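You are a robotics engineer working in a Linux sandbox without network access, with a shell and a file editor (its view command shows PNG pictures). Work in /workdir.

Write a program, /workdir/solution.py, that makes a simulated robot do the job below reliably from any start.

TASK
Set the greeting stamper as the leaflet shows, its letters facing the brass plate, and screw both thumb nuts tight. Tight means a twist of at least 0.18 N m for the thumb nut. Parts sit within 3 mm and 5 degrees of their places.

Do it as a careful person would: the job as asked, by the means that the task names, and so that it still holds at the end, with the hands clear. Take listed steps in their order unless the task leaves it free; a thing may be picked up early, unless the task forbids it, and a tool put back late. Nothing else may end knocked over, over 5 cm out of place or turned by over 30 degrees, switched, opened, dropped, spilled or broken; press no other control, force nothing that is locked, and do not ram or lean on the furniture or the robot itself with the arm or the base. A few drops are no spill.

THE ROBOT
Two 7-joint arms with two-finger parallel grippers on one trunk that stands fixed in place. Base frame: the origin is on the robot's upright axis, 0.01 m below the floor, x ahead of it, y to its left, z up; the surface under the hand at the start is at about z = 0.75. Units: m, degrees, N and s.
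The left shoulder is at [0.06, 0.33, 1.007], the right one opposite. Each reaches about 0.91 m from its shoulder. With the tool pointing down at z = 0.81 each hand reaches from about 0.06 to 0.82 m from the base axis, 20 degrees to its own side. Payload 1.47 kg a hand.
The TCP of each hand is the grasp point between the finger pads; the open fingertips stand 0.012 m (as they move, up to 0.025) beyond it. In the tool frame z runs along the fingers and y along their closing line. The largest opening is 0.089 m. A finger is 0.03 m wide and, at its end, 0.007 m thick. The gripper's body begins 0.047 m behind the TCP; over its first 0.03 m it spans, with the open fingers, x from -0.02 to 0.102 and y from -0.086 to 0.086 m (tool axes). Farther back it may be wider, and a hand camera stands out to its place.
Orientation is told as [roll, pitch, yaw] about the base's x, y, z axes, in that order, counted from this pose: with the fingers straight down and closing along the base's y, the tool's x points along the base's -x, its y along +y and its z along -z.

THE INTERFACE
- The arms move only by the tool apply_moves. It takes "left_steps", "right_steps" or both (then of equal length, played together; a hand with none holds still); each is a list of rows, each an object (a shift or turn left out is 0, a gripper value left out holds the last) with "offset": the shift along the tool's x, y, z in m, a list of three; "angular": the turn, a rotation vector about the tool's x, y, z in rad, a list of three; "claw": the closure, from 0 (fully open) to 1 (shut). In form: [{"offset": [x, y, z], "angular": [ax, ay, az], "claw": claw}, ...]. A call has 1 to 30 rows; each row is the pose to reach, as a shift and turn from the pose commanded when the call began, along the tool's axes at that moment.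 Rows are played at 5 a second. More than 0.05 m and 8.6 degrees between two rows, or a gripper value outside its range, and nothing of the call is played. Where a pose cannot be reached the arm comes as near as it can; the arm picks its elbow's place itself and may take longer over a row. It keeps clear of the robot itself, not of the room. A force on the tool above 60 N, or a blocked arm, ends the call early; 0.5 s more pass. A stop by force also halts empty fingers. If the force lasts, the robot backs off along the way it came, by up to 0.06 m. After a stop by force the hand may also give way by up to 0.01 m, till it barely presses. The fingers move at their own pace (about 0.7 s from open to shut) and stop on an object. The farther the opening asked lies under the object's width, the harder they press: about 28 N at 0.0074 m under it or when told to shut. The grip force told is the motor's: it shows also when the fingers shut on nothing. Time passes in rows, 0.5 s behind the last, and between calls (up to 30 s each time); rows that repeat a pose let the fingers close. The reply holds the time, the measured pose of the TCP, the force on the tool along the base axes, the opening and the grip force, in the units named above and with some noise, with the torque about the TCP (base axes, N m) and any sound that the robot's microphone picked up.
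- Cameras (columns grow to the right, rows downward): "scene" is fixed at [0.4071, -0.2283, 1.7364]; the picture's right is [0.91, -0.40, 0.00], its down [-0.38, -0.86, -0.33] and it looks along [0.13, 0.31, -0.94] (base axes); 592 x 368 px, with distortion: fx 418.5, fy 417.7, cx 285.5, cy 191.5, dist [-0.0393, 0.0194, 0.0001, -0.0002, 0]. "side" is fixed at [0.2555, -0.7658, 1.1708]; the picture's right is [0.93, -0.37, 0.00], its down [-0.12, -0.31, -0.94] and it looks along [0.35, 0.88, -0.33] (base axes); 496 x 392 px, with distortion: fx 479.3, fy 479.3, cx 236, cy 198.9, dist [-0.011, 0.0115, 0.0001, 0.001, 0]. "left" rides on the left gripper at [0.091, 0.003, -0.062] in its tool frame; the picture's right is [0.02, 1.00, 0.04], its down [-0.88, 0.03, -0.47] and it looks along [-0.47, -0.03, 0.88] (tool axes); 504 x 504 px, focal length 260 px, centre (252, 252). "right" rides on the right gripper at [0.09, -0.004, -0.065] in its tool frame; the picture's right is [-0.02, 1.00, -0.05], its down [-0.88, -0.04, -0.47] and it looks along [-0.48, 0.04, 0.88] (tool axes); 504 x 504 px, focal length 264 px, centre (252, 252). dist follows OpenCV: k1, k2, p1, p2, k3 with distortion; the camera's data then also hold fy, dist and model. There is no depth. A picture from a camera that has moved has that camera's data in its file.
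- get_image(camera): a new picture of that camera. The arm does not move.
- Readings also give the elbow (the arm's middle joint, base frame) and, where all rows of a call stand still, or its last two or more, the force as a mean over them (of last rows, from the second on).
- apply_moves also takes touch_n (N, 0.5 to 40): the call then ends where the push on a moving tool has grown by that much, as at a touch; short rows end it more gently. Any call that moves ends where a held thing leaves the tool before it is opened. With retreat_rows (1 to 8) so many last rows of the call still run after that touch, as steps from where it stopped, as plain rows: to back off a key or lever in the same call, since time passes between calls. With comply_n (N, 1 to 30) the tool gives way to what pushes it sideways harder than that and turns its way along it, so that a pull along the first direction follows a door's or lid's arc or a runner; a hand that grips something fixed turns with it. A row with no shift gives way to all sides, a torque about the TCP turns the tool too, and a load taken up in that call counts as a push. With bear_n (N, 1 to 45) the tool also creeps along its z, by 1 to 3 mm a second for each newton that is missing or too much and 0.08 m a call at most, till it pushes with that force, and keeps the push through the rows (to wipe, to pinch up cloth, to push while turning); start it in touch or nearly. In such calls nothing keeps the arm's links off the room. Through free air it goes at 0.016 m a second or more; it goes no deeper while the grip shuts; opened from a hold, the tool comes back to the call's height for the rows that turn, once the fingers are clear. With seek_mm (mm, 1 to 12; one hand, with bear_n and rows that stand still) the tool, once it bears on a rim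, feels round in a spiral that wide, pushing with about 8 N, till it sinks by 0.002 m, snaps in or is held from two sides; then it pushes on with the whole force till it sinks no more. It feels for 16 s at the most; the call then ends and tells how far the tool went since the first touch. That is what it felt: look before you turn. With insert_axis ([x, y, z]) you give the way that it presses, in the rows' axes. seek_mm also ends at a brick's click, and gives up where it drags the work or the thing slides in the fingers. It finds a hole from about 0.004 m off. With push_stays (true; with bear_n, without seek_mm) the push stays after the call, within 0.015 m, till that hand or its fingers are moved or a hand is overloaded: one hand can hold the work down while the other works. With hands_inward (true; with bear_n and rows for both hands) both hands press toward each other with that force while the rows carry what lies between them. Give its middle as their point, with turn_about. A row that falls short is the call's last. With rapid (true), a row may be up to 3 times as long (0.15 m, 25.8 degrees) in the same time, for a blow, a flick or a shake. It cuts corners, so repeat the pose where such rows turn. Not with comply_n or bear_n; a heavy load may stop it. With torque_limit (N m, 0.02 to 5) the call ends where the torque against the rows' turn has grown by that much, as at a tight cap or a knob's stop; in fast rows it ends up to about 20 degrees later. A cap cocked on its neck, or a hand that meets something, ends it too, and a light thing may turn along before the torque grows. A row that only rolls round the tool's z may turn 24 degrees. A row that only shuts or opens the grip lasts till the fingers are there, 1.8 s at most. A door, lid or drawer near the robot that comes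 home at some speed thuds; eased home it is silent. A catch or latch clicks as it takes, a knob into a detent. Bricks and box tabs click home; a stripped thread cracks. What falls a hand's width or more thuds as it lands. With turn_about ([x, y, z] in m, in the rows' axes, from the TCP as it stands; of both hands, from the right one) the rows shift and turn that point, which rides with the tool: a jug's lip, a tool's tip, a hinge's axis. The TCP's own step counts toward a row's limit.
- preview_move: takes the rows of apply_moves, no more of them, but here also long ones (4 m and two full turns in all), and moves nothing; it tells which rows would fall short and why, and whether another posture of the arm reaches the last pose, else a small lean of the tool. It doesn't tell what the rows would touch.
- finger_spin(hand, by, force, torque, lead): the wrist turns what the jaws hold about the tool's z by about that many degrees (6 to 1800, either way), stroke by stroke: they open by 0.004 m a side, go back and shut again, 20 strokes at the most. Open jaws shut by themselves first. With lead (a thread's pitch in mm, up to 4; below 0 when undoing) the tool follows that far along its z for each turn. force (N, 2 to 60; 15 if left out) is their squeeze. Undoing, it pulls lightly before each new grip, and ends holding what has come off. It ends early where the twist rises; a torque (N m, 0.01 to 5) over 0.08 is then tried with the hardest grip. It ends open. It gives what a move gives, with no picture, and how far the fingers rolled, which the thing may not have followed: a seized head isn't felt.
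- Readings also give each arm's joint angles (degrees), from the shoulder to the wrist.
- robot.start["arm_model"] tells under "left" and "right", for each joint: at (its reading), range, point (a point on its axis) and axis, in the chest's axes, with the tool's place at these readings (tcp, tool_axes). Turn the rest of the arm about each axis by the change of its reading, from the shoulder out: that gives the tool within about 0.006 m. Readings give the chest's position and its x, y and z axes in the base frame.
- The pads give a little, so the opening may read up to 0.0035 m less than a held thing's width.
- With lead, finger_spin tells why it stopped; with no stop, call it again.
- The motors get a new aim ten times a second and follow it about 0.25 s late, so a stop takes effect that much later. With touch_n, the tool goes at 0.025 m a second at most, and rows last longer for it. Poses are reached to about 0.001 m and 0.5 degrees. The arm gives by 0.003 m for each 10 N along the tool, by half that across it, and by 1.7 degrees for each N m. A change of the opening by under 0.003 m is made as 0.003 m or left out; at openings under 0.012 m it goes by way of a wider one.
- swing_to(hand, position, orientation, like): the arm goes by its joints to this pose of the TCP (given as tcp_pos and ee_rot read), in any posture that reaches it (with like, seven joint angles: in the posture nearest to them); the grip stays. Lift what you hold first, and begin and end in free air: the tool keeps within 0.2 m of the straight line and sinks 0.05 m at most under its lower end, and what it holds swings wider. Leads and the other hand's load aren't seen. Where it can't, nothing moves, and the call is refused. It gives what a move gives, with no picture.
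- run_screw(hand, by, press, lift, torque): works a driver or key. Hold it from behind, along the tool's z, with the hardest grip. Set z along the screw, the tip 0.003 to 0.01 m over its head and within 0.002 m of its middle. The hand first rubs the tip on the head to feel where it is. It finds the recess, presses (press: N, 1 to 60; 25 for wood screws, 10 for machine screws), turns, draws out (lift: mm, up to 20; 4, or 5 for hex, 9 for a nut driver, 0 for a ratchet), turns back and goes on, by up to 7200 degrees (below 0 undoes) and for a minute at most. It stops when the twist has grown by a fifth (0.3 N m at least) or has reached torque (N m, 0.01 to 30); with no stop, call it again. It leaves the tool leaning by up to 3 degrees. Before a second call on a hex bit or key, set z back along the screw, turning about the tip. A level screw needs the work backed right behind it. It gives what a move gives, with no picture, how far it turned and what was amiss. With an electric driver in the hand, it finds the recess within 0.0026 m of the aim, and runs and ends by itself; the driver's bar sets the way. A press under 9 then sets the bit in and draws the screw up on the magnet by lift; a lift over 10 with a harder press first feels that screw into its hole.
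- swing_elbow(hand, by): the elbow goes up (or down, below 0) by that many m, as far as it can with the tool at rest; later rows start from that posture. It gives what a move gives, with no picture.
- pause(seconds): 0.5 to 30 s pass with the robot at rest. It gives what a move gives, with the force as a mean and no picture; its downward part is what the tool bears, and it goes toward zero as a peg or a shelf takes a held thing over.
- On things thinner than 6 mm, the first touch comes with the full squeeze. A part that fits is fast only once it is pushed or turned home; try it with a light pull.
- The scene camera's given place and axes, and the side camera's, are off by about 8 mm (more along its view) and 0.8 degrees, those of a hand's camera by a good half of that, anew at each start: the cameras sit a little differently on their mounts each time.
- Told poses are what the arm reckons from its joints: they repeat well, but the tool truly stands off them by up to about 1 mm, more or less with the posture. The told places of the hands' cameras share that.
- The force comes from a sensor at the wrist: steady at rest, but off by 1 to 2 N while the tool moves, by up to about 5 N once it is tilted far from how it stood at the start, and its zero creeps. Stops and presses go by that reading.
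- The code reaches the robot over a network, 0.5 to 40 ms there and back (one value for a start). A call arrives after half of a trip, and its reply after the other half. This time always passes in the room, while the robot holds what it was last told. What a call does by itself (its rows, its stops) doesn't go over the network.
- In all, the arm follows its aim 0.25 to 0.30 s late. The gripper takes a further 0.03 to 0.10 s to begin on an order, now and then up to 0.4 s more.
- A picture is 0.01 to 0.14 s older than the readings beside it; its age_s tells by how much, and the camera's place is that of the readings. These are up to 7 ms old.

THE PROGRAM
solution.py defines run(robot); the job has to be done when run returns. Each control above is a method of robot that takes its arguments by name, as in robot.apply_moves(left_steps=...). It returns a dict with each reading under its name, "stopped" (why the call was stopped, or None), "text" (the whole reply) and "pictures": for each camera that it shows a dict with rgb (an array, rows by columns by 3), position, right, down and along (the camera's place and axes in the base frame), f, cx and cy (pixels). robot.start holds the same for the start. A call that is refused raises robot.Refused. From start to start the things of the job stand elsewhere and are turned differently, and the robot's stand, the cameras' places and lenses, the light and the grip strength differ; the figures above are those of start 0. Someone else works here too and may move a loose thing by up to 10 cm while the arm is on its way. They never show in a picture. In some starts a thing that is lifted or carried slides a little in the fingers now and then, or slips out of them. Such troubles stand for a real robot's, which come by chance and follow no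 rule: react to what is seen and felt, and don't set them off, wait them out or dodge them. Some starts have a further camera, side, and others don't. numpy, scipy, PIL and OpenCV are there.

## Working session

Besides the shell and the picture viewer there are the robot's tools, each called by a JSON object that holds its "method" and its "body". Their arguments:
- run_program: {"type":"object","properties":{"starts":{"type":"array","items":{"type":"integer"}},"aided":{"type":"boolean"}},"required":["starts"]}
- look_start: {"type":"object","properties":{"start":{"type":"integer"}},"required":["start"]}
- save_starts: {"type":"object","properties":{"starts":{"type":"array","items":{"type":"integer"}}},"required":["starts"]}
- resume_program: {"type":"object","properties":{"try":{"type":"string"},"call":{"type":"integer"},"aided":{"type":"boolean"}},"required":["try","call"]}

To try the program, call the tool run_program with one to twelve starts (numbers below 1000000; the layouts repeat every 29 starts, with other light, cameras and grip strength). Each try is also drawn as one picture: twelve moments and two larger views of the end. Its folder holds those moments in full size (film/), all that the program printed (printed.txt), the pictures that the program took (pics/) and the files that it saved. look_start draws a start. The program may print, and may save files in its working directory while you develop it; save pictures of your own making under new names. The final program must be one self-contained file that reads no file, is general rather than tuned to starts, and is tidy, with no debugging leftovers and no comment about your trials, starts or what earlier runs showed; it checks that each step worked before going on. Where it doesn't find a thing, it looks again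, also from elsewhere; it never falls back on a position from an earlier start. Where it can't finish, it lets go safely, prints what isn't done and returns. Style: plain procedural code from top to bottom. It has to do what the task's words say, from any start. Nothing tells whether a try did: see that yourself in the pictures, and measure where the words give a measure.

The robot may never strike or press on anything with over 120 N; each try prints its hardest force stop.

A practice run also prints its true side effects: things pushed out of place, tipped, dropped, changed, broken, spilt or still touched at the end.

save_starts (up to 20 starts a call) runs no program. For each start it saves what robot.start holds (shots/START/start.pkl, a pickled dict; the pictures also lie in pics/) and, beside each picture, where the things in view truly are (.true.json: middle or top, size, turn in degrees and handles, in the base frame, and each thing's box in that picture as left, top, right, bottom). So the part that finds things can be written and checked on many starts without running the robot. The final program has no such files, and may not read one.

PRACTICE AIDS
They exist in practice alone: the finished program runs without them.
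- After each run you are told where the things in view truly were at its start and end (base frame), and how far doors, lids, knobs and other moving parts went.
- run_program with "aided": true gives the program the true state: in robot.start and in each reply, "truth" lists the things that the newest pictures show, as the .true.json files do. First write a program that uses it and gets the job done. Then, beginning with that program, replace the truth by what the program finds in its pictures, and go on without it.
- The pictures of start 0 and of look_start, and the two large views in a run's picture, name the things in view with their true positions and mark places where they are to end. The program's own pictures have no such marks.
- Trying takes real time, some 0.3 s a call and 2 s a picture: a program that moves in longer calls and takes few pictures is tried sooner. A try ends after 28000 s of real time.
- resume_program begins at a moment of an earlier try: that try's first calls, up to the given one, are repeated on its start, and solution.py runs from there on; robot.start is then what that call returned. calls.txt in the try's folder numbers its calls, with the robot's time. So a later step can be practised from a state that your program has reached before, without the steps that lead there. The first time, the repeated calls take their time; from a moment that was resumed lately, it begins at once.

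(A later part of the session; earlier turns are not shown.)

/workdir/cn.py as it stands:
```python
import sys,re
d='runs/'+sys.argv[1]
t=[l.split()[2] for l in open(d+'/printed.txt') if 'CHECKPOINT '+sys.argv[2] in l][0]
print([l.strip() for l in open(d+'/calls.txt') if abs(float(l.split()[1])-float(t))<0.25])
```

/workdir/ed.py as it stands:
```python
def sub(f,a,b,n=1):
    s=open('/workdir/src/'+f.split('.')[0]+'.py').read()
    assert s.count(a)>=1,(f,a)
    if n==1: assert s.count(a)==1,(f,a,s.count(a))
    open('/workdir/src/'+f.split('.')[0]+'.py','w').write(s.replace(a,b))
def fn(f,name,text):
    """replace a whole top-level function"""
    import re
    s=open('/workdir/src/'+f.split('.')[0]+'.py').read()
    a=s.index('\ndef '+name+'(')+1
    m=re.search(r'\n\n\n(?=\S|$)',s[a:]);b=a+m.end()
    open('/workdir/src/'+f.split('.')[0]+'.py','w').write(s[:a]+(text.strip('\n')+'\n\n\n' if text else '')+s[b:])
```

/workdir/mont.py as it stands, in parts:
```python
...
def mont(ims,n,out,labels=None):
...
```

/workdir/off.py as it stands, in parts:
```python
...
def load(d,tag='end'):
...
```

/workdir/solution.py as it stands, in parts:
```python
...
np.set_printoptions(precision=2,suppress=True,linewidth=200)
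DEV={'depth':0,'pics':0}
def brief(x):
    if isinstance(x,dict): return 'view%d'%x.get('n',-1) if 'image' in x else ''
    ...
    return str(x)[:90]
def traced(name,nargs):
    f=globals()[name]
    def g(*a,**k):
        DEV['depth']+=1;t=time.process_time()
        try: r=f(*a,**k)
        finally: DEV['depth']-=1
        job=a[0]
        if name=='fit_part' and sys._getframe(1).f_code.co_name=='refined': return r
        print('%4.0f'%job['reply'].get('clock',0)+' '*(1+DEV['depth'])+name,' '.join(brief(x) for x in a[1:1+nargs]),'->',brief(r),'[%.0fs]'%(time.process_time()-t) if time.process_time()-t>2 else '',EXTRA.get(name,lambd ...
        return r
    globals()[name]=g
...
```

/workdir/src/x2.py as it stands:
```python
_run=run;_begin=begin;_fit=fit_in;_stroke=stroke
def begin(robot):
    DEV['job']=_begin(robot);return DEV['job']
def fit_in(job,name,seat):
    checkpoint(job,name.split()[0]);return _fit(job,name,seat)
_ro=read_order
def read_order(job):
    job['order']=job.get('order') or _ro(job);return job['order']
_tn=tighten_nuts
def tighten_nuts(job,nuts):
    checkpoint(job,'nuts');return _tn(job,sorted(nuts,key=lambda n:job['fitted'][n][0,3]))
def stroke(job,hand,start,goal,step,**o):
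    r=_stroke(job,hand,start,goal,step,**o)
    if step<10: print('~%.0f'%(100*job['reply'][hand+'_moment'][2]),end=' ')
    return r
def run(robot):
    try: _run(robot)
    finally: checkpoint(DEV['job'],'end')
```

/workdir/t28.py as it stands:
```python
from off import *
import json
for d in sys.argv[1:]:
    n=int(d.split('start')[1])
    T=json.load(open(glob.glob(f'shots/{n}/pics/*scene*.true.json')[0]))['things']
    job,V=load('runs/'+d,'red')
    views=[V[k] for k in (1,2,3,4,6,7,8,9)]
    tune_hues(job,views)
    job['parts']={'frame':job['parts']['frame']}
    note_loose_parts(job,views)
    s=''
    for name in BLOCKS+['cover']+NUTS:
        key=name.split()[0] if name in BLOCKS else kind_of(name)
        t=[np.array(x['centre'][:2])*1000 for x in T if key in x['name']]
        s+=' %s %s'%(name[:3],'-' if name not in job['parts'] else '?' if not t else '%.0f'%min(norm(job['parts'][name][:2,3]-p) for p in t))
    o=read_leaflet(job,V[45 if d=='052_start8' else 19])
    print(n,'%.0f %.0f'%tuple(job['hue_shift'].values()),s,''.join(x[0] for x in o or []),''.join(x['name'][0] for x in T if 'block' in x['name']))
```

```bash
cd /workdir && cat lg.sh build.sh slips.py && python - <<'E'
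from ed import *
sub('dev','''DEV={'depth':0,'pics':0}
def brief''','''DEV={'depth':0,'pics':0}
def brief''')
sub('dev','''def traced(name,nargs):''','''def traced_(): pass
_print=print;_log=open('log.txt','w')
def print(*a,**k):
    k['flush']=True;_print(*a,**k,file=_log)
    if str(a[0]).startswith(('Not done','The stamper','!')): _print(*a,**k)
def traced(name,nargs):''')
E
cat >> src/x2.py <<'E'

    L=open('log.txt').read()
    print('! set_aside',L.count('set_aside'),'examineF',len(re.findall(r'examine.*-> False',L)),'pickF',len(re.findall(r'pick.*-> False',L)),'feel',L.count('feel_in'),'STOP',L.count('STOP'),'room',L.count('make_room'),'tables',L.count('study_table'),'hue',[round(float(x)) for x in DEV['job']['hue_shift'].values()],''.join(x[0] for x in DEV['job'].get('order') or []))
E
sed -i 's/printed.txt/log.txt/' lg.sh slips.py ins.py cn.py; for d in runs/05[23]_*; do cp $d/printed.txt $d/log.txt; done
./build.sh x2 && tail -8 solution.py && (cd /tmp && PYTHONPATH=/workdir python -c "import solution")
```

```text
#!/bin/bash
# lg.sh run_start [from to] : condensed log
awk -v a=${2:-0} -v b=${3:-99999} '{t=$1+0; if (t>0) T=t; if (T>=a && T<=b) print}' /workdir/runs/$1/printed.txt | sed -e 's/  */ /g' -e 's/\^-\?0.0,-\?0.0 //g' -e 's/stopped in row \([0-9]*\) ([a-z]* hand): the torque grew.*/torque@\1/' | cut -c1-${W:-170}
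#!/bin/bash
cd /workdir; cat src/p[1-5].py src/p5b.py src/p6.py src/dev.py src/$1.py > solution.py; python -c "import solution"
import glob,re,sys
for f in sorted(glob.glob('runs/0*/printed.txt')):
    if f.split('/')[1]<sys.argv[1]: continue
    out=[];h0=None
    for l in open(f):
        m=re.search(r'pick (\w+) (.*?) -> True +\(.*?<(\S+) (\S+) (\S+) (.)(\S+),(\S+) y',l)
        if 'CHECKPOINT nuts' in l: break
        if m and m[2]!='frame': out.append(m[2][:3]+('%s%.0f'%(m[6],abs(float(m[8]))) if abs(float(m[8]))>1 else ''));h0=[float(m[k]) for k in (3,5,8)];t0=float(l.split()[0])
        m=re.search(r'row (\d+) .*left the tool',l)
        if m: out[-1]+='!!r'+m[1]
        m=re.search(r'check_hold +-> True +<(\S+) (\S+) (\S+) .(\S+),(\S+) y',l)
        if m:
            h=[float(m[k]) for k in (1,3,5)]
            if max(abs(h[0]-h0[0]),abs(h[1]-h0[1]),abs(h[2]-h0[2])/2)>1.6: out[-1]+='(%.0f,%.0f,%.0fd)'%tuple(a-b for a,b in zip(h,h0))
            h0=h
    if out: print(f.split('/')[1],' '.join(out))
    if step<10: print('~%.0f'%(100*job['reply'][hand+'_moment'][2]),end=' ')
    return r
def run(robot):
    try: _run(robot)
    finally: checkpoint(DEV['job'],'end')

    L=open('log.txt').read()
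    print('! set_aside',L.count('set_aside'),'examineF',len(re.findall(r'examine.*-> False',L)),'pickF',len(re.findall(r'pick.*-> False',L)),'feel',L.count('feel_in'),'STOP',L.count('STOP'),'room',L.count('make_room'),'tables',L.count('study_table'),'hue',[round(float(x)) for x in DEV['job']['hue_shift'].values()],''.join(x[0] for x in DEV['job'].get('order') or []))Traceback (most recent call last):
  File "<string>", line 1, in <module>
    import solution
  File "/workdir/solution.py", line 9, in <module>
    import cv2
ModuleNotFoundError: No module named 'cv2'
```

{"method": "run_program", "body": {"starts": [14,48,50,52,53,54,57], "aided": true}}

```text
start 14: the program ran to its end; ended at 1509 s after 830 calls; force stops 0; side effects: none; picture: runs/054_start14/film.png
truly, at the start (base frame, m): stamper frame middle [0.653, 0.111, 0.763], turned 97.0 degrees; red type block middle [0.551, -0.199, 0.753], turned -64.0 degrees; blue type block middle [0.52, 0.181, 0.753], turned -165.0 degrees; green type block middle [0.685, 0.337, 0.753], turned -91.0 degrees; orange type block middle [0.521, 0.249, 0.753], turned -23.0 degrees; purple type block middle [0.547, -0.1, 0.753], turned 163.0 degrees; stamper cover middle [0.751, -0.005, 0.766], turned -86.0 degrees; thumb nut middle [0.641, -0.049, 0.743], turned -107.0 degrees; thumb nut middle [0.624, -0.257, 0.743], turned 3.0 degrees; stamper parts board middle [0.66, 0.065, 0.734], turned -87.0 degrees
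truly, at the end (base frame, m): stamper frame middle [0.6, 0.0, 0.763], turned 90.0 degrees; red type block middle [0.6, -0.05, 0.754], turned 90.0 degrees; blue type block middle [0.6, -0.025, 0.754], turned 90.0 degrees; green type block middle [0.6, 0.0, 0.754], turned 90.0 degrees; orange type block middle [0.6, 0.025, 0.754], turned 89.0 degrees; purple type block middle [0.6, 0.051, 0.754], turned 89.0 degrees; stamper cover middle [0.6, 0.0, 0.799], turned -90.0 degrees; thumb nut middle [0.6, 0.082, 0.787], turned 69.0 degrees; thumb nut middle [0.6, -0.082, 0.787], turned 42.0 degrees; painted t-shirt middle [0.586, 0.632, 0.763], its own corners (two of the hem, then the upper outer ends) [[0.664, 0.641, 0.732], [0.593, 0.629, 0.732], [0.531, 0.728, 0.732], [0.645, 0.558, 0.732]], the middle of its top edge [0.501, 0.65, 0.736], 20% lying open
The stamper is set. The nuts bore 0.39 and 0.34 N m.
! set_aside 5 examineF 2 pickF 1 feel 2 STOP 1 room 0 tables 1 hue [10, 3] rbgop

start 48: the program ran to its end; ended at 1316 s after 732 calls; force stops 0; side effects: none; picture: runs/054_start48/film.png
truly, at the start (base frame, m): stamper frame middle [0.641, -0.092, 0.763], turned -85.0 degrees; red type block middle [0.533, -0.335, 0.754], turned -20.0 degrees; blue type block middle [0.488, -0.097, 0.748], turned -38.0 degrees; green type block middle [0.539, -0.114, 0.754], turned 94.0 degrees; orange type block middle [0.691, 0.19, 0.754], turned -39.0 degrees; purple type block middle [0.488, 0.152, 0.748], turned -38.0 degrees; stamper cover middle [0.748, 0.079, 0.766], turned 22.0 degrees; thumb nut middle [0.748, -0.161, 0.745], turned -64.0 degrees; thumb nut middle [0.756, -0.325, 0.745], turned 16.0 degrees; stamper parts board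 middle [0.675, -0.072, 0.736], turned -99.0 degrees
truly, at the end (base frame, m): stamper frame middle [0.606, 0.0, 0.763], turned -90.0 degrees; red type block middle [0.607, 0.047, 0.755], turned -90.0 degrees; blue type block middle [0.606, 0.023, 0.755], turned -91.0 degrees; green type block middle [0.606, 0.0, 0.755], turned -90.0 degrees; orange type block middle [0.606, -0.024, 0.755], turned -90.0 degrees; purple type block middle [0.606, -0.047, 0.755], turned -91.0 degrees; stamper cover middle [0.607, 0.0, 0.798], turned 90.0 degrees; thumb nut middle [0.607, 0.076, 0.786], turned -126.0 degrees; thumb nut middle [0.606, -0.076, 0.786], turned -7.0 degrees; painted t-shirt middle [0.724, 0.498, 0.765], its own corners (two of the hem, then the upper outer ends) [[0.802, 0.49, 0.734], [0.73, 0.493, 0.734], [0.691, 0.603, 0.734], [0.765, 0.413, 0.734]], the middle of its top edge [0.645, 0.533, 0.738], 20% lying open
The stamper is set. The nuts bore 0.29 and 0.33 N m.
! set_aside 0 examineF 0 pickF 0 feel 0 STOP 0 room 0 tables 1 hue [2, 2] rbgop

start 50: the program ran to its end; ended at 1402 s after 777 calls; force stops 0; side effects: none; picture: runs/054_start50/film.png
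truly, at the start (base frame, m): stamper frame middle [0.651, -0.065, 0.772], turned -102.0 degrees; red type block middle [0.397, -0.196, 0.756], turned -162.0 degrees; orange type block middle [0.479, -0.392, 0.752], turned -140.0 degrees; green type block middle [0.789, 0.112, 0.762], turned 87.0 degrees; purple type block middle [0.523, 0.122, 0.756], turned 92.0 degrees; blue type block middle [0.49, -0.067, 0.756], turned 99.0 degrees; stamper cover middle [0.771, -0.003, 0.775], turned 83.0 degrees; thumb nut middle [0.716, -0.268, 0.754], turned 172.0 degrees; thumb nut middle [0.697, -0.403, 0.754], turned -60.0 degrees; stamper parts board middle [0.673, -0.095, 0.745], turned -93.0 degrees
truly, at the end (base frame, m): stamper frame middle [0.601, 0.0, 0.772], turned -89.0 degrees; red type block middle [0.6, 0.047, 0.764], turned -89.0 degrees; orange type block middle [0.601, 0.024, 0.764], turned -89.0 degrees; green type block middle [0.601, 0.0, 0.764], turned -89.0 degrees; purple type block middle [0.602, -0.023, 0.764], turned -89.0 degrees; blue type block middle [0.602, -0.046, 0.764], turned -89.0 degrees; stamper cover middle [0.602, 0.001, 0.806], turned 91.0 degrees; thumb nut middle [0.6, 0.076, 0.795], turned -179.0 degrees; thumb nut middle [0.603, -0.075, 0.795], turned -38.0 degrees; painted t-shirt middle [0.66, 0.477, 0.773], its own corners (two of the hem, then the upper outer ends) [[0.739, 0.477, 0.743], [0.667, 0.473, 0.743], [0.616, 0.578, 0.743], [0.71, 0.397, 0.743]], the middle of its top edge [0.577, 0.504, 0.747], 20% lying open
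The stamper is set. The nuts bore 0.41 and 0.33 N m.
! set_aside 2 examineF 1 pickF 0 feel 1 STOP 2 room 0 tables 1 hue [-6, -6] rogpb

start 52: the program ran to its end; ended at 1659 s after 928 calls; force stops 0; side effects: none; picture: runs/054_start52/film.png
truly, at the start (base frame, m): stamper frame middle [0.579, 0.135, 0.771], turned -70.0 degrees; red type block middle [0.557, 0.033, 0.762], turned 50.0 degrees; orange type block middle [0.41, -0.007, 0.756], turned 161.0 degrees; green type block middle [0.485, 0.371, 0.762], turned -13.0 degrees; blue type block middle [0.472, 0.162, 0.762], turned -173.0 degrees; purple type block middle [0.582, 0.359, 0.762], turned 156.0 degrees; stamper cover middle [0.696, 0.158, 0.774], turned -87.0 degrees; thumb nut middle [0.74, 0.023, 0.753], turned -91.0 degrees; thumb nut middle [0.594, -0.149, 0.753], turned 91.0 degrees; stamper parts board middle [0.619, 0.116, 0.744], turned -89.0 degrees
truly, at the end (base frame, m): stamper frame middle [0.6, 0.0, 0.771], turned -90.0 degrees; red type block middle [0.6, 0.047, 0.763], turned -90.0 degrees; orange type block middle [0.6, 0.023, 0.763], turned -90.0 degrees; green type block middle [0.6, 0.0, 0.763], turned -90.0 degrees; blue type block middle [0.6, -0.023, 0.763], turned -90.0 degrees; purple type block middle [0.6, -0.047, 0.763], turned -90.0 degrees; stamper cover middle [0.601, 0.0, 0.805], turned -90.0 degrees; thumb nut middle [0.6, 0.076, 0.794], turned -26.0 degrees; thumb nut middle [0.6, -0.076, 0.794], turned 78.0 degrees; stamper parts board middle [0.62, 0.117, 0.744], turned -89.0 degrees
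The stamper is set. The nuts bore 0.31 and 0.34 N m.
! set_aside 4 examineF 0 pickF 0 feel 0 STOP 1 room 0 tables 1 hue [2, -3] rogbp

start 53: the program ran to its end; ended at 1752 s after 995 calls; force stops 0; side effects: none; picture: runs/054_start53/film.png
truly, at the start (base frame, m): stamper frame middle [0.682, 0.095, 0.773], turned -35.0 degrees; red type block middle [0.531, -0.222, 0.763], turned 115.0 degrees; purple type block middle [0.558, 0.284, 0.757], turned -10.0 degrees; orange type block middle [0.579, -0.111, 0.763], turned -59.0 degrees; green type block middle [0.688, 0.246, 0.763], turned 153.0 degrees; blue type block middle [0.556, 0.02, 0.763], turned 10.0 degrees; stamper cover middle [0.784, -0.091, 0.776], turned -96.0 degrees; thumb nut middle [0.717, -0.029, 0.754], turned 23.0 degrees; thumb nut middle [0.775, -0.215, 0.754], turned -29.0 degrees; stamper parts board middle [0.699, 0.007, 0.745], turned -95.0 degrees
truly, at the end (base frame, m): stamper frame middle [0.612, 0.001, 0.773], turned -90.0 degrees; red type block middle [0.612, 0.049, 0.764], turned -90.0 degrees; purple type block middle [0.612, 0.025, 0.764], turned -90.0 degrees; orange type block middle [0.612, 0.0, 0.764], turned -90.0 degrees; green type block middle [0.612, -0.024, 0.764], turned -90.0 degrees; blue type block middle [0.612, -0.048, 0.764], turned -90.0 degrees; stamper cover middle [0.613, 0.0, 0.808], turned -90.0 degrees; thumb nut middle [0.612, 0.079, 0.797], turned -55.0 degrees; thumb nut middle [0.612, -0.078, 0.796], turned 138.0 degrees; painted t-shirt middle [0.705, 0.58, 0.774], its own corners (two of the hem, then the upper outer ends) [[0.784, 0.578, 0.743], [0.711, 0.575, 0.743], [0.664, 0.682, 0.743], [0.753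, 0.498, 0.743]], the middle of its top edge [0.623, 0.609, 0.747], 20% lying open
The stamper is set. The nuts bore 0.22 and 0.22 N m.
! set_aside 6 examineF 0 pickF 0 feel 1 STOP 0 room 0 tables 1 hue [-2, 2] rpogb

start 54: the program ran to its end; ended at 1221 s after 661 calls; force stops 0; side effects: none; picture: runs/054_start54/film.png
truly, at the start (base frame, m): stamper frame middle [0.641, -0.005, 0.768], turned -75.0 degrees; red type block middle [0.562, -0.274, 0.758], turned -12.0 degrees; orange type block middle [0.642, 0.262, 0.758], turned -133.0 degrees; green type block middle [0.534, -0.049, 0.758], turned -96.0 degrees; blue type block middle [0.509, 0.131, 0.755], turned -129.0 degrees; purple type block middle [0.553, 0.24, 0.758], turned -178.0 degrees; stamper cover middle [0.767, 0.149, 0.771], turned 96.0 degrees; thumb nut middle [0.714, -0.196, 0.749], turned 117.0 degrees; thumb nut middle [0.616, -0.303, 0.749], turned -177.0 degrees; stamper parts board middle [0.662, 0.004, 0.739], turned -94.0 degrees
truly, at the end (base frame, m): stamper frame middle [0.601, 0.0, 0.768], turned -90.0 degrees; red type block middle [0.6, 0.049, 0.759], turned -90.0 degrees; orange type block middle [0.6, 0.024, 0.759], turned -89.0 degrees; green type block middle [0.601, 0.0, 0.759], turned -89.0 degrees; blue type block middle [0.601, -0.025, 0.759], turned -90.0 degrees; purple type block middle [0.601, -0.05, 0.759], turned -89.0 degrees; stamper cover middle [0.601, 0.0, 0.804], turned 91.0 degrees; thumb nut middle [0.6, 0.08, 0.792], turned -40.0 degrees; thumb nut middle [0.601, -0.081, 0.792], turned -1.0 degrees; painted t-shirt middle [0.663, 0.589, 0.768], its own corners (two of the hem, then the upper outer ends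) [[0.742, 0.588, 0.738], [0.669, 0.585, 0.737], [0.621, 0.691, 0.737], [0.712, 0.508, 0.737]], the middle of its top edge [0.581, 0.617, 0.741], 20% lying open
The stamper is set. The nuts bore 0.31 and 0.33 N m.
! set_aside 0 examineF 0 pickF 0 feel 0 STOP 0 room 0 tables 1 hue [3, 3] rogbp

start 57: the program ran to its end; ended at 1363 s after 769 calls; force stops 0; side effects: none; picture: runs/054_start57/film.png
truly, at the start (base frame, m): stamper frame middle [0.636, 0.026, 0.765], turned -64.0 degrees; red type block middle [0.577, 0.152, 0.755], turned -19.0 degrees; purple type block middle [0.498, 0.242, 0.755], turned 45.0 degrees; blue type block middle [0.698, 0.322, 0.755], turned -27.0 degrees; orange type block middle [0.587, -0.293, 0.755], turned 140.0 degrees; green type block middle [0.555, -0.083, 0.755], turned 4.0 degrees; stamper cover middle [0.698, 0.067, 0.768], turned 108.0 degrees; thumb nut middle [0.754, -0.092, 0.746], turned 139.0 degrees; thumb nut middle [0.743, -0.236, 0.746], turned 46.0 degrees; stamper parts board middle [0.65, 0.025, 0.737], turned -85.0 degrees
truly, at the end (base frame, m): stamper frame middle [0.599, 0.001, 0.765], turned -90.0 degrees; red type block middle [0.599, 0.051, 0.757], turned -90.0 degrees; purple type block middle [0.599, 0.026, 0.757], turned -90.0 degrees; blue type block middle [0.599, 0.001, 0.757], turned -90.0 degrees; orange type block middle [0.599, -0.024, 0.757], turned -90.0 degrees; green type block middle [0.599, -0.048, 0.757], turned -90.0 degrees; stamper cover middle [0.599, 0.001, 0.801], turned 90.0 degrees; thumb nut middle [0.599, 0.082, 0.79], turned -138.0 degrees; thumb nut middle [0.599, -0.079, 0.789], turned 113.0 degrees; painted t-shirt middle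 [0.561, 0.573, 0.765], its own corners (two of the hem, then the upper outer ends) [[0.639, 0.586, 0.735], [0.568, 0.57, 0.735], [0.501, 0.665, 0.735], [0.624, 0.502, 0.735]], the middle of its top edge [0.475, 0.586, 0.739], 20% lying open
The stamper is set. The nuts bore 0.41 and 0.36 N m.
! set_aside 4 examineF 1 pickF 0 feel 0 STOP 1 room 0 tables 1 hue [0, 4] rpbog
```

```bash
cd /workdir; python slips.py 053; for s in 14 50 52 53 57; do echo == $s; W=190 ./lg.sh 054_start$s | grep "STOP\|examine.*False\|pick.*False\|feel_in\|SOUND\|insert.*False\|is_seated.*nut.*False\|locate.*False" | grep -v "is_seated" ; done
```

```text
053_start11 red purv8 gre blu ora cov fir sec
053_start13 red blu gre ora pur covv10 fir sec
053_start14 red
053_start17 red red pur pur gre blu ora covv20!!r2 covv38 cov fir sec
053_start18 red pur bluv8 ora gre cov fir sec sec
053_start6 red ora gre gre pur blu cov sec!!r15 sec fir fir
054_start14 red redv30!!r12 redv30 red red red blu gre ora pur covv20 fir sec
054_start48 red blu gre orav15 pur covv10 fir sec
054_start50 red orav45 ora grev15 gre purv8 blu covv20 fir sec
054_start52 red red red ora ora gre blu pur cov firv10 fir sec
054_start53 red red red pur pur ora gre gre blu covv20 firv10 fir secv10 sec
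054_start54 red ora gre blu pur covv10 fir sec
054_start57 red pur blu ora gre gre gre cov firv10 fir fir sec
== 14
 273 insert right -> False 
 302 examine red block <578.9 79.8 737.3 ^0.2,0.0 y-45.1> -> False <578.9 79.8 737.3 ^0.2,0.0 y-45.1>
 345 insert right -> False 
 STOP right stopped in row 12 (right hand): the held thing left the tool; the commanded pose is now the measured one <560.1 79.8 831.1 v-0.0,-30.0 y-0.0> <575.9 19.7 850.9 v-40.3,-34.0 y167.
 367 examine red block <597.1 -3.9 828.1 ^-41.1,-66.4 y-2.4> -> False <597.1 -3.9 828.1 ^-41.1,-66.4 y-2.4>
 424 insert left -> False 
 494 insert left -> False 
 543 insert left -> False 
 feel_in -> [-.012,.006,-.117] nd): it sank and bears again, or is held from two sides; the comm
 748 pick left purple block -> False None w88.9
 feel_in -> [-.021,.002,-.115] nd): it sank and bears again, or is held from two sides; the comm
! set_aside 5 examineF 2 pickF 1 feel 2 STOP 1 room 0 tables 1 hue [10, 3] rbgop
== 50
 249 examine purple block <524.4 122.5 747.3 y0.0> -> False <524.4 122.5 747.3 y0.0>
 325 insert right -> False 
 414 insert left -> False 
 feel_in -> [-.007,.01,-.001] 
 STOP right fell short <641.0 -117.2 820.5 v0.0,-0.0 y-101.8> <641.2 -116.1 813.8 v0.2,-0.1 y-101.4> [3.0, 40.4, 22.1, 88.4, -17.3, 54.4, -48.1]
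~1 ~2 STOP left torque@3
! set_aside 2 examineF 1 pickF 0 feel 1 STOP 2 room 0 tables 1 hue [-6, -6] rogpb
== 52
 278 insert left -> False 
 334 insert left -> False 
 432 insert left -> False 
 711 insert left -> False 
 STOP left torque@3
! set_aside 4 examineF 0 pickF 0 feel 0 STOP 1 room 0 tables 1 hue [2, -3] rogbp
== 53
 287 insert right -> False 
 341 insert left -> False 
 423 insert left -> False 
 542 insert left -> False 
 feel_in -> [-.018,-.005,-.113] nd): it sank and bears again, or is held from two sides; the comm
 715 insert right -> False 
 812 insert right -> False 
! set_aside 6 examineF 0 pickF 0 feel 1 STOP 0 room 0 tables 1 hue [-2, 2] rpogb
== 57
 201 examine green block <557.3 -86.9 739.4 y0.0> -> False [4s] <557.3 -86.9 739.4 y0.0>
 455 insert right -> False 
 506 insert right -> False 
 634 insert right -> False 
 697 insert left -> False 
~1 ~0 ~1 ~0 ~-1 ~1 ~0 ~0 STOP right torque@3
! set_aside 4 examineF 1 pickF 0 feel 0 STOP 1 room 0 tables 1 hue [0, 4] rpbog
```

```bash
cd /workdir && cat src/p2.py src/p5b.py
```

```text
# ---------------------------------------------------------------- moving the arms

def tool_pose(job, hand):
    reply = job["reply"]
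    pose = shift(*np.array(reply[hand + "_tcp_pos"]) * 1000)
    pose[:3, :3] = Rotation.from_euler("xyz", reply[hand + "_ee_rot"], degrees=True).as_matrix()
    return pose @ DOWN


def opening_of(job, hand):
    return job["reply"][hand + "_width"] * 1000


def heading(job, hand, point):
    return bearing(point - job["shoulder"][hand])


def posture(job, hand, tool):
    """With the elbow up: the wrist's place, its distance from the shoulder, its bend and its roll.

    The roll runs from 0 to 360; the last joint's stops lie at both ends.
    """
    along = tool[:3, 2]
    flange = tool[:3, 3] - 247 * along - job["shoulder"][hand]
    forearm = unit(flange)
    for _ in range(4):
        outward = unit(forearm - (forearm @ along) * along)
        wrist = flange - 76 * outward
        span = norm(wrist)
        sag = np.arccos(np.clip((span ** 2 + 351.2 ** 2 - 297.7 ** 2) / (2 * span * 351.2), -1, 1)) + 0.2225
        forearm = wrist / span * np.cos(sag) - unit(UP - wrist * wrist[2] / span ** 2) * np.sin(sag)
    roll = SIDE[hand] * -bearing((-outward @ tool[:3, 0], outward @ tool[:3, 1])) % 360
    return wrist + job["shoulder"][hand], span, np.degrees(np.arccos(forearm @ along)), roll


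def reachable(job, hand, tool):
    wrist, span, bend, roll = posture(job, hand, tool)
    return (260 < span < 636 and 22 < bend < 140 and 28 < roll < 332
            and wrist[2] > job["board_top"] + 130 and wrist[0] > 230 and SIDE[hand] * tool[1, 3] > -200)


def path_between(job, hand, start, end, start_roll=None, step=35, angle_step=7.5):
    """Poses along the straight way, turning the way round that the wrist's stops allow."""
    lean, yaw = np.transpose(np.array([lean_and_yaw(pose @ DOWN) for pose in (start, end)], object))
    if start_roll is None:
        start_roll = posture(job, hand, start)[3]
    expected = (SIDE[hand] * (posture(job, hand, end)[3] - start_roll)
                + wrap(heading(job, hand, end[:3, 3]) - heading(job, hand, start[:3, 3])))
    swing = expected + wrap(yaw[1] - yaw[0] - expected)
    way = end[:3, 3] - start[:3, 3]
    count = 1 + int(max(norm(way) / step, (abs(swing) + norm(lean[1] - lean[0])) / angle_step))
    return [shift(*start[:3, 3] + way * t) @ turn(*lean[0] + (lean[1] - lean[0]) * t)
            @ turn(z=yaw[0] + swing * t) @ DOWN for t in np.arange(1, count + 1) / count]


def play(job, hand, poses, opening=None, pressing=False, **options):
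    """Send the tool through the poses. Returns why it stopped, or None. A pressing tool need not get there."""
    for first in range(0, len(poses), 30):
        batch = poses[first:first + 30]
        steps = [inv(job["aim"][hand]) @ pose for pose in batch]
        rows = [{"offset": (step[:3, 3] / 1000).tolist(), "angular": np.radians(rotation_vector(step)).tolist()}
                for step in steps]
        if opening is not None:
            rows[0]["claw"] = float(np.clip(1 - opening / FULL_OPENING, 0, 1))
        job["reply"] = job["robot"].apply_moves(**{hand + "_steps": rows}, **options)
        reached, stopped = tool_pose(job, hand), job["reply"]["stopped"]
        error = inv(batch[-1]) @ reached
        error = np.r_[error[:3, 3], rotation_vector(error)]
        # Small errors are mostly the joints' play; larger ones mean that the commanded pose was changed.
        if pressing and not stopped:
            error *= 0
        elif stopped or np.abs(error).max() > 3:
            error *= np.abs(error) > 0.7
        else:
            error *= np.where(np.abs(error) > 1.2, 0.8, 0.1)
        job["aim"][hand] = batch[-1] @ nudge(error)
        if stopped or norm(error[:3]) > 6:
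            return stopped or "fell short"
    return None


def glide(job, hand, target, opening=None, step=35, **options):
    roll = job["reply"][hand + "_joint angles"][6] + 180
    return play(job, hand, path_between(job, hand, job["aim"][hand], target, roll, step), opening, **options)


def set_opening(job, hand, opening):
    play(job, hand, [job["aim"][hand]] * 3, opening)
    return opening_of(job, hand)


def rise(job, hand, height):
    return glide(job, hand, shift(z=height) @ job["aim"][hand], step=15)


def upright_tool(job, hand, position, roll, outward_lean=0.0):
    """A downward tool pose, by the wrist's roll and the fingers' lean away from the shoulder."""
    ahead = heading(job, hand, np.array(position, float))
    return shift(*position) @ turn(z=ahead) @ turn(y=-outward_lean) @ turn(z=SIDE[hand] * roll) @ DOWN


def straighten_arm(job, hand):
    """In free air, bring the arm back to its plain posture with the elbow up."""
    tool = job["aim"][hand]
    joints = job["reply"][hand + "_joint angles"]
    if abs(joints[2]) < 20:
        return
    like = [float(-SIDE[hand] * heading(job, hand, tool[:3, 3])), 0.0, 0.0, joints[3], 0.0, 70.0,
            float(posture(job, hand, tool)[3] - 180)]
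    angles = Rotation.from_matrix((tool @ DOWN)[:3, :3]).as_euler("xyz", degrees=True)
    try:
        job["reply"] = job["robot"].swing_to(hand=hand, position=(tool[:3, 3] / 1000).tolist(),
                                             orientation=angles.tolist(), like=like)
    except job["robot"].Refused:
        return
    if apart(tool_pose(job, hand), tool)[0] > 3:
        job["aim"][hand] = tool_pose(job, hand)


def park(job, hand):
    """Take a hand up and back to its own side, out of the other's way."""
    rest = upright_tool(job, hand, job["shoulder"][hand] + [360, 70 * SIDE[hand], 0], 70)
    if apart(job["aim"][hand], rest)[0] < 10:
        return
    headroom = job["board_top"] + 150 - job["aim"][hand][2, 3]
    if headroom > 0:
        rise(job, hand, headroom)
    glide(job, hand, rest)
    straighten_arm(job, hand)


def travel(job, hand, target):
    """Go up, across and down to the target, no higher than the things on the way ask for. True if it arrived."""
    if held_by(job, OTHER[hand]) != "frame":
        park(job, OTHER[hand])
    points, solids = laden_points(job, hand), other_solids(job, held_by(job, hand)) + job["furniture"]
    start, roll = job["aim"][hand], job["reply"][hand + "_joint angles"][6] + 180
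    ends = min(clearance(apply(pose, points), solids) for pose in (start, target))
    if norm((target - start)[:2, 3]) > 40:
        # Loose parts may have been moved unseen, so a long way leads over the tallest of them.
        solids.append(box((0, 1200), (-900, 900), (0, job["board_top"] + 56)))
    for height in min(start[2, 3], target[2, 3]) + np.arange(0, 200, 12):
        raised = [shift(z=max(0, height - pose[2, 3])) @ pose for pose in (start, target)]
        across = path_between(job, hand, *raised, roll, step=25)
        if all(clearance(apply(pose, points), solids) > np.clip(ends - 3, 12, 18) for pose in raised + across):
            break
    ascent, descent = ([shift(z=z) @ pose for z in np.arange(0, height - pose[2, 3] - 0.1, 15)] + [top]
                       for pose, top in zip((start, target), raised))
    if play(job, hand, ascent[1:] + [raised[0]] + across + descent[::-1]):
        return False
    if abs(job["reply"][hand + "_joint angles"][2]) > 35:
        try:
            job["reply"] = job["robot"].swing_elbow(hand=hand, by=0.2)
        except job["robot"].Refused:
            pass
    return True


# ---------------------------------------------------------------- turning the nuts
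# Twists are in N m. The frame is so light that it would turn along, so the other hand holds it.

THREAD_PITCH = 1.0
STROKE, SHORT_STROKE = 150, 14
BEAR_DOWN = 1.5
SNUG, TIGHT, TIGHTEN_TO = 0.12, 0.18, 0.28


def rolled_from(job, hand, start):
    """How far the tool has turned clockwise from this pose."""
    return (bearing((inv(start) @ job["aim"][hand])[:3, 0]) + 60) % 360 - 60


def stroke(job, hand, start, goal, step, **options):
    """Turn the held nut on, following its thread, to this angle from the start pose. Returns why it stopped, or None."""
    angle = rolled_from(job, hand, start)
    poses = [start @ turn(z=a) @ shift(z=BEAR_DOWN + THREAD_PITCH * a / 360)
             for a in np.linspace(angle, goal, 2 + int(abs(goal - angle) / step))]
    return play(job, hand, poses, pressing=True, **options)


def start_thread(job, hand):
    """Give a nut that was just set on its stud a first twist, so that it stays on."""
    start = job["aim"][hand]
    room = 150 + SIDE[hand] * (posture(job, hand, start)[3] - 180)
    stroke(job, hand, start, min(STROKE, room), 19, torque_limit=TIGHT)
    play(job, hand, [job["aim"][hand] @ shift(z=-BEAR_DOWN)])


def wind_back(job, hand, start):
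    """Let go of the nut, roll back to the start pose and grip again. Returns the twist read with nothing held."""
    play(job, hand, [job["aim"][hand] @ shift(z=-BEAR_DOWN)] * 2, job["grip_width"] + 2 * FINGER_GAP)
    play(job, hand, [start @ turn(z=a) for a in np.linspace(rolled_from(job, hand, start), 0, 9)] + [start] * 2)
    idle = job["reply"][hand + "_moment"][2]
    set_opening(job, hand, job["grip_width"] - 12)
    return idle


def turns_left(job, name):
    """How many turns the nut still stands above the level cover."""
    return (job["fitted"][name][2, 3] - NUT_SEAT * job["scale"]) / THREAD_PITCH


def spin_nut(job, hand, name, turns):
    """Screw the held nut on until it is tight, by so many turns at the most. Returns the greatest twist that it bore.

    Near the cover it goes on in short strokes, until the twist is ample or grows no more because the pads slip.
    """
    start, remaining, twists, finished = job["aim"][hand], 360 * turns, [0.0], False
    while not finished and remaining > SHORT_STROKE:
        idle, goal = wind_back(job, hand, start), min(STROKE, remaining)
        if max(twists[-5:]) < SNUG and turns_left(job, name) > 0.9:
            stroke(job, hand, start, goal - SHORT_STROKE, 19, torque_limit=TIGHT)
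        while not finished and rolled_from(job, hand, start) < goal - SHORT_STROKE / 2:
            blocked = stroke(job, hand, start, rolled_from(job, hand, start) + SHORT_STROKE, 5.5)
            twists.append(job["reply"][hand + "_moment"][2] - idle)
            slipping = max(twists) >= TIGHT and np.argmax(twists) < len(twists) - 20
            finished = blocked or slipping or twists[-1] >= TIGHTEN_TO or not still_held(job, hand)
        angle = rolled_from(job, hand, start)
        sinking = shift(z=-THREAD_PITCH * np.clip(turns_left(job, name), 0, angle / 360))
        start, job["fitted"][name], remaining = sinking @ start, sinking @ job["fitted"][name], remaining - goal
    return max(twists)


def screw_down(job, name, turns):
    """Hold the frame's far end with one hand and screw the nut on with the other. Returns the twist that it bore."""
    hand, twist = nearer_hand(job, job["parts"][name][:3, 3]), 0.0
    _, grip, width = frame_grip(job, 180 * (job["fitted"][name][0, 3] > 0), 76, 45)
    if not pick(job, OTHER[hand], "frame", grip, width):
        confirm_frame(job)
        return twist
    pose, (_, grip, width) = job["parts"][name], grips_for(job, name)[0]
    tool = upright_tool(job, hand, apply(pose, grip[:3, 3]) + UP, WOUND_BACK[hand])
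    if pick(job, hand, name, inv(pose) @ tool, width):
        twist = spin_nut(job, hand, name, turns)
        let_go(job, hand)
    park(job, hand)
    let_go(job, OTHER[hand])
    return twist
```

```bash
cd /workdir && W=190 ./lg.sh 054_start50 | grep -B14 -A10 "feel_in"; echo; W=150 ./lg.sh 054_start50 235 285;  W=150 ./lg.sh 054_start14 290 330; W=150 ./lg.sh 054_start14 735 770;  W=150 ./lg.sh 054_start57 190 225
```

```text
 542 is_seated blue block <46.6 0.0 1.3 y0.0> -> False 
 542 choose_grip blue block -> (right <7.0 0.0 41.6 v-0.0,0.0 y0.0> 27.16) [3s] 
 558 fit_part (view62) blue block -> (<489.8 -66.9 741.2 y99.0> 0.86) 
 564 creep right <488.7 -60.0 782.8 v0.0,-0.0 y99.0> -> 0.49 <489.0 -60.2 783.1 v-0.0,0.0 y98.9>[0.0, 0.4, 0.3]
 565 pick right blue block -> True (blue block <6.7 -0.0 41.9 v-0.0,0.0 y0.0>) w27.3
 575 fit_part (view63) blue block -> (<641.8 -110.9 817.1 ^0.1,-0.0 y-101.9> 0.78) 
 575 fit_part (view63) blue block -> (<641.8 -110.8 817.1 ^0.1,-0.0 y-101.9> 0.78) 
 575 check_hold -> True <6.7 -0.0 41.9 v0.0,-0.0 y0.0> w27.3
 575 fit_part (view63) frame -> (<652.0 -65.2 747.9 y-102.0> 0.86) 
 579 fit_part (view64) blue block -> (<642.7 -110.3 769.2 ^0.1,-0.1 y-101.9> 0.77) 
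 579 fit_part (view64) blue block -> (<642.7 -110.2 769.4 ^0.1,-0.1 y-101.9> 0.70) 
 579 check_hold -> True <6.8 -0.0 41.9 v0.0,-0.0 y-0.0> w27.3
 579 fit_part (view64) frame -> (<652.0 -65.0 748.2 y-101.8> 0.84) 
 583 creep right <641.1 -117.3 789.9 v0.0,-0.0 y-101.8> -> 11.23 <641.1 -117.5 801.1 v0.1,-0.0 y-101.9>[-0.3, 0.3, 0.1]
 feel_in -> [-.007,.01,-.001] 
 600 insert right -> True 
 STOP right fell short <641.0 -117.2 820.5 v0.0,-0.0 y-101.8> <641.2 -116.1 813.8 v0.2,-0.1 y-101.4> [3.0, 40.4, 22.1, 88.4, -17.3, 54.4, -48.1]
 613 fit_part (view65) frame -> (<651.2 -63.9 747.5 y-101.2> 0.85) 
 613 fit_part (view65) blue block -> (<642.2 -109.3 749.2 ^-0.2,-0.2 y-101.7> 0.88) 
 613 is_seated blue block <46.6 0.0 1.3 y0.0> -> True 
 613 fit_in blue block -> True [4s] 
CHECKPOINT cover 612.9
 613 is_seated cover <0.0 0.0 30.8 y0.0> -> False 
 613 choose_grip cover -> (left <0.0 5.1 57.6 v-20.0,0.0 y90.0> 29.10) 
 625 fit_part (view66) cover -> (<770.9 -2.8 748.0 y82.9> 0.94) 

 236 fit_any_pose (view33 view34) green block -> <788.9 112.0 747.6 y87.4> 
 236 examine green block <792.2 109.8 747.3 y0.0> -> True <788.9 112.0 747.6 y87.4>
 236 locate green block -> True 
 249 examine purple block <524.4 122.5 747.3 y0.0> -> False <524.4 122.5 747.3 y0.0>
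 263 fit_any_pose (view38 view39) purple block -> <505.1 217.1 741.8 y86.0> 
 263 examine purple block <505.0 216.8 747.5 y0.0> -> True <505.1 217.1 741.8 y86.0>
 263 locate purple block -> True 
CHECKPOINT red 263.0
 263 is_seated red block <-46.6 0.0 1.3 y0.0> -> False 
 263 choose_grip red block -> (right <0.0 0.0 41.6 v-0.0,0.0 y0.0> 27.16) 
 276 fit_part (view40) red block -> (<397.1 -195.5 741.4 y-161.8> 0.95) 
 281 creep right <397.1 -195.5 783.0 v0.0,0.0 y-161.8> -> 0.73 <397.6 -196.0 783.2 v-0.1,0.2 y-161.9>[-0.3, 0.4, 0.5]
 282 pick right red block -> True (red block <0.0 -0.0 41.7 v-0.0,0.0 y0.0>) w27.3
 292 set_aside right -> None 
 302 examine red block <578.9 79.8 737.3 ^0.2,0.0 y-45.1> -> False <578.9 79.8 737.3 ^0.2,0.0 y-45.1>
 320 fit_any_pose (view42 view43) red block -> None 
 327 fit_any_pose (view42 view43 view44) red block -> <598.6 -21.0 747.8 ^-73.4,-52.1 y-54.6> [3s] 
 327 examine red block <582.8 -2.2 736.4 y0.0> -> True [4s] <598.6 -21.0 747.8 ^-73.4,-52.1 y-54.6>
 327 locate red block -> True [4s] 
 327 is_seated red block <-50.2 0.0 1.4 y0.0> -> False 
 327 choose_grip red block -> (right <18.3 -0.0 35.2 v0.0,30.0 y180.0> 29.27) [2s] 
 739 fit_part (view78) frame -> (<651.6 109.6 736.4 y97.4> 0.80) 
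 739 fit_part (view78) orange block -> (<648.4 134.5 737.7 ^-0.3,-0.2 y96.9> 0.78) 
 739 is_seated orange block <25.1 0.0 1.4 y0.0> -> True 
 739 fit_in orange block -> True 
CHECKPOINT purple 738.8
 739 is_seated purple block <50.2 0.0 1.4 y0.0> -> False 
 739 choose_grip purple block -> (left <7.0 0.0 42.8 v-0.0,0.0 y0.0> 29.27) [4s] 
 748 fit_part (view79) purple block -> (<546.5 -102.5 736.2 y163.3> 0.25) 
 748 pick left purple block -> False None w88.9
 767 fit_any_pose (view80 view81) purple block -> <547.2 -107.4 736.4 y174.0> 
 767 examine purple block <546.9 -99.8 736.2 y162.4> -> True <547.2 -107.4 736.4 y174.0>
 767 locate purple block -> True 
 767 is_seated purple block <50.2 0.0 1.4 y0.0> -> False 
 767 choose_grip purple block -> (left <7.0 -0.0 42.8 v-0.0,0.0 y180.0> 29.27) [4s] 
 195 fit_any_pose (view27 view28) green block -> None 
 201 fit_any_pose (view27 view28 view29) green block -> None [3s] 
 201 examine green block <557.3 -86.9 739.4 y0.0> -> False [4s] <557.3 -86.9 739.4 y0.0>
 215 fit_any_pose (view31 view32) green block -> <572.7 -152.2 740.1 y0.0> 
 215 examine green block <575.4 -156.0 740.0 y0.0> -> True <572.7 -152.2 740.1 y0.0>
 215 locate green block -> True [4s] 
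 225 fit_part (view33) cover -> (<698.1 66.9 739.8 y107.6> 0.97) 
```

```bash
cd /workdir && W=190 ./lg.sh 054_start14 255 425; cat > t29.py <<'E'
from off import *
job,V=load('runs/054_start14')
ns=range(37,49)
mont([cv2.resize(V[n]['rgb'][...,::-1],(400,400)) for n in ns],4,'v/a.png',[str(n) for n in ns])
E
python t29.py
```

```text
 256 fit_part (view38) red block -> (<551.3 -198.4 736.3 y-64.2> 0.87) 
 261 creep right <548.3 -192.1 779.1 v-0.0,-0.0 y-64.2> -> 0.38 <548.6 -191.9 779.0 v0.0,0.2 y-64.1>[0.2, -0.2, 0.1]
 263 pick right red block -> True (red block <-6.9 -0.2 42.8 v-0.0,0.0 y0.0>) w29.3
 273 fit_part (view39) red block -> (<657.9 60.0 806.6 ^-0.3,-0.0 y97.0> 0.64) 
 273 fit_part (view39) red block -> (<657.8 60.5 806.0 ^-0.3,-0.0 y97.0> 0.67) 
 273 check_hold -> True <-6.7 -0.2 42.8 v-0.0,0.0 y-0.0> w29.3
 273 fit_part (view39) frame -> (<652.4 110.6 737.0 y97.0> 0.85) 
 273 insert right -> False 
 284 creep right <573.9 84.6 787.1 v-0.0,-0.0 y-45.0> -> 0.51 <574.3 84.5 786.8 v0.1,0.1 y-45.1>[-0.4, -0.1, 0.0]
 287 creep right <573.9 84.6 776.1 v-0.0,-0.0 y-45.0> -> 3.97 <574.2 84.5 780.1 v0.1,-0.0 y-45.1>[-0.1, -0.3, 0.5]
 292 set_aside right -> None 
 302 examine red block <578.9 79.8 737.3 ^0.2,0.0 y-45.1> -> False <578.9 79.8 737.3 ^0.2,0.0 y-45.1>
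 320 fit_any_pose (view42 view43) red block -> None 
 327 fit_any_pose (view42 view43 view44) red block -> <598.6 -21.0 747.8 ^-73.4,-52.1 y-54.6> [3s] 
 327 examine red block <582.8 -2.2 736.4 y0.0> -> True [4s] <598.6 -21.0 747.8 ^-73.4,-52.1 y-54.6>
 327 locate red block -> True [4s] 
 327 is_seated red block <-50.2 0.0 1.4 y0.0> -> False 
 327 choose_grip red block -> (right <18.3 -0.0 35.2 v0.0,30.0 y180.0> 29.27) [2s] 
 338 fit_part (view45) red block -> (<598.9 -21.6 747.8 ^-73.2,-52.3 y-54.5> 0.86) 
 343 creep right <578.4 7.0 766.1 v-48.8,-34.9 y125.5> -> 0.61 <579.0 6.9 766.1 v-49.1,-34.9 y125.4>[-0.3, 0.3, -0.2]
 344 pick right red block -> True (red block <1.4 -0.1 39.3 v-0.0,30.0 y180.0>) w29.3
 345 insert right -> False 
 STOP right stopped in row 12 (right hand): the held thing left the tool; the commanded pose is now the measured one <560.1 79.8 831.1 v-0.0,-30.0 y-0.0> <575.9 19.7 850.9 v-40.3,-34.0 y167.
 354 set_aside right -> None 
 367 examine red block <597.1 -3.9 828.1 ^-41.1,-66.4 y-2.4> -> False <597.1 -3.9 828.1 ^-41.1,-66.4 y-2.4>
 385 fit_any_pose (view48 view49) red block -> None 
 391 fit_any_pose (view48 view49 view50) red block -> <503.8 -51.6 742.2 ^66.8,-60.3 y-132.1> [3s] 
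 391 examine red block <487.3 -65.4 736.4 y0.0> -> True [4s] <503.8 -51.6 742.2 ^66.8,-60.3 y-132.1>
 391 locate red block -> True [4s] 
 391 is_seated red block <-50.2 0.0 1.4 y0.0> -> False 
 391 choose_grip red block -> (left <-15.7 0.0 36.7 v-0.0,-30.0 y0.0> 29.27) 
 416 fit_part (view51) red block -> (<502.9 -52.0 742.2 ^66.8,-60.3 y-132.1> 0.91) 
 421 creep left <478.2 -79.2 757.9 v44.5,-40.2 y-132.1> -> 1.03 <479.0 -79.9 758.1 v44.4,-40.4 y-132.0>[0.1, 0.5, -0.2]
 422 pick left red block -> True (red block <4.5 -0.1 39.7 v-0.0,30.0 y0.0>) w29.3
 424 insert left -> False 
```

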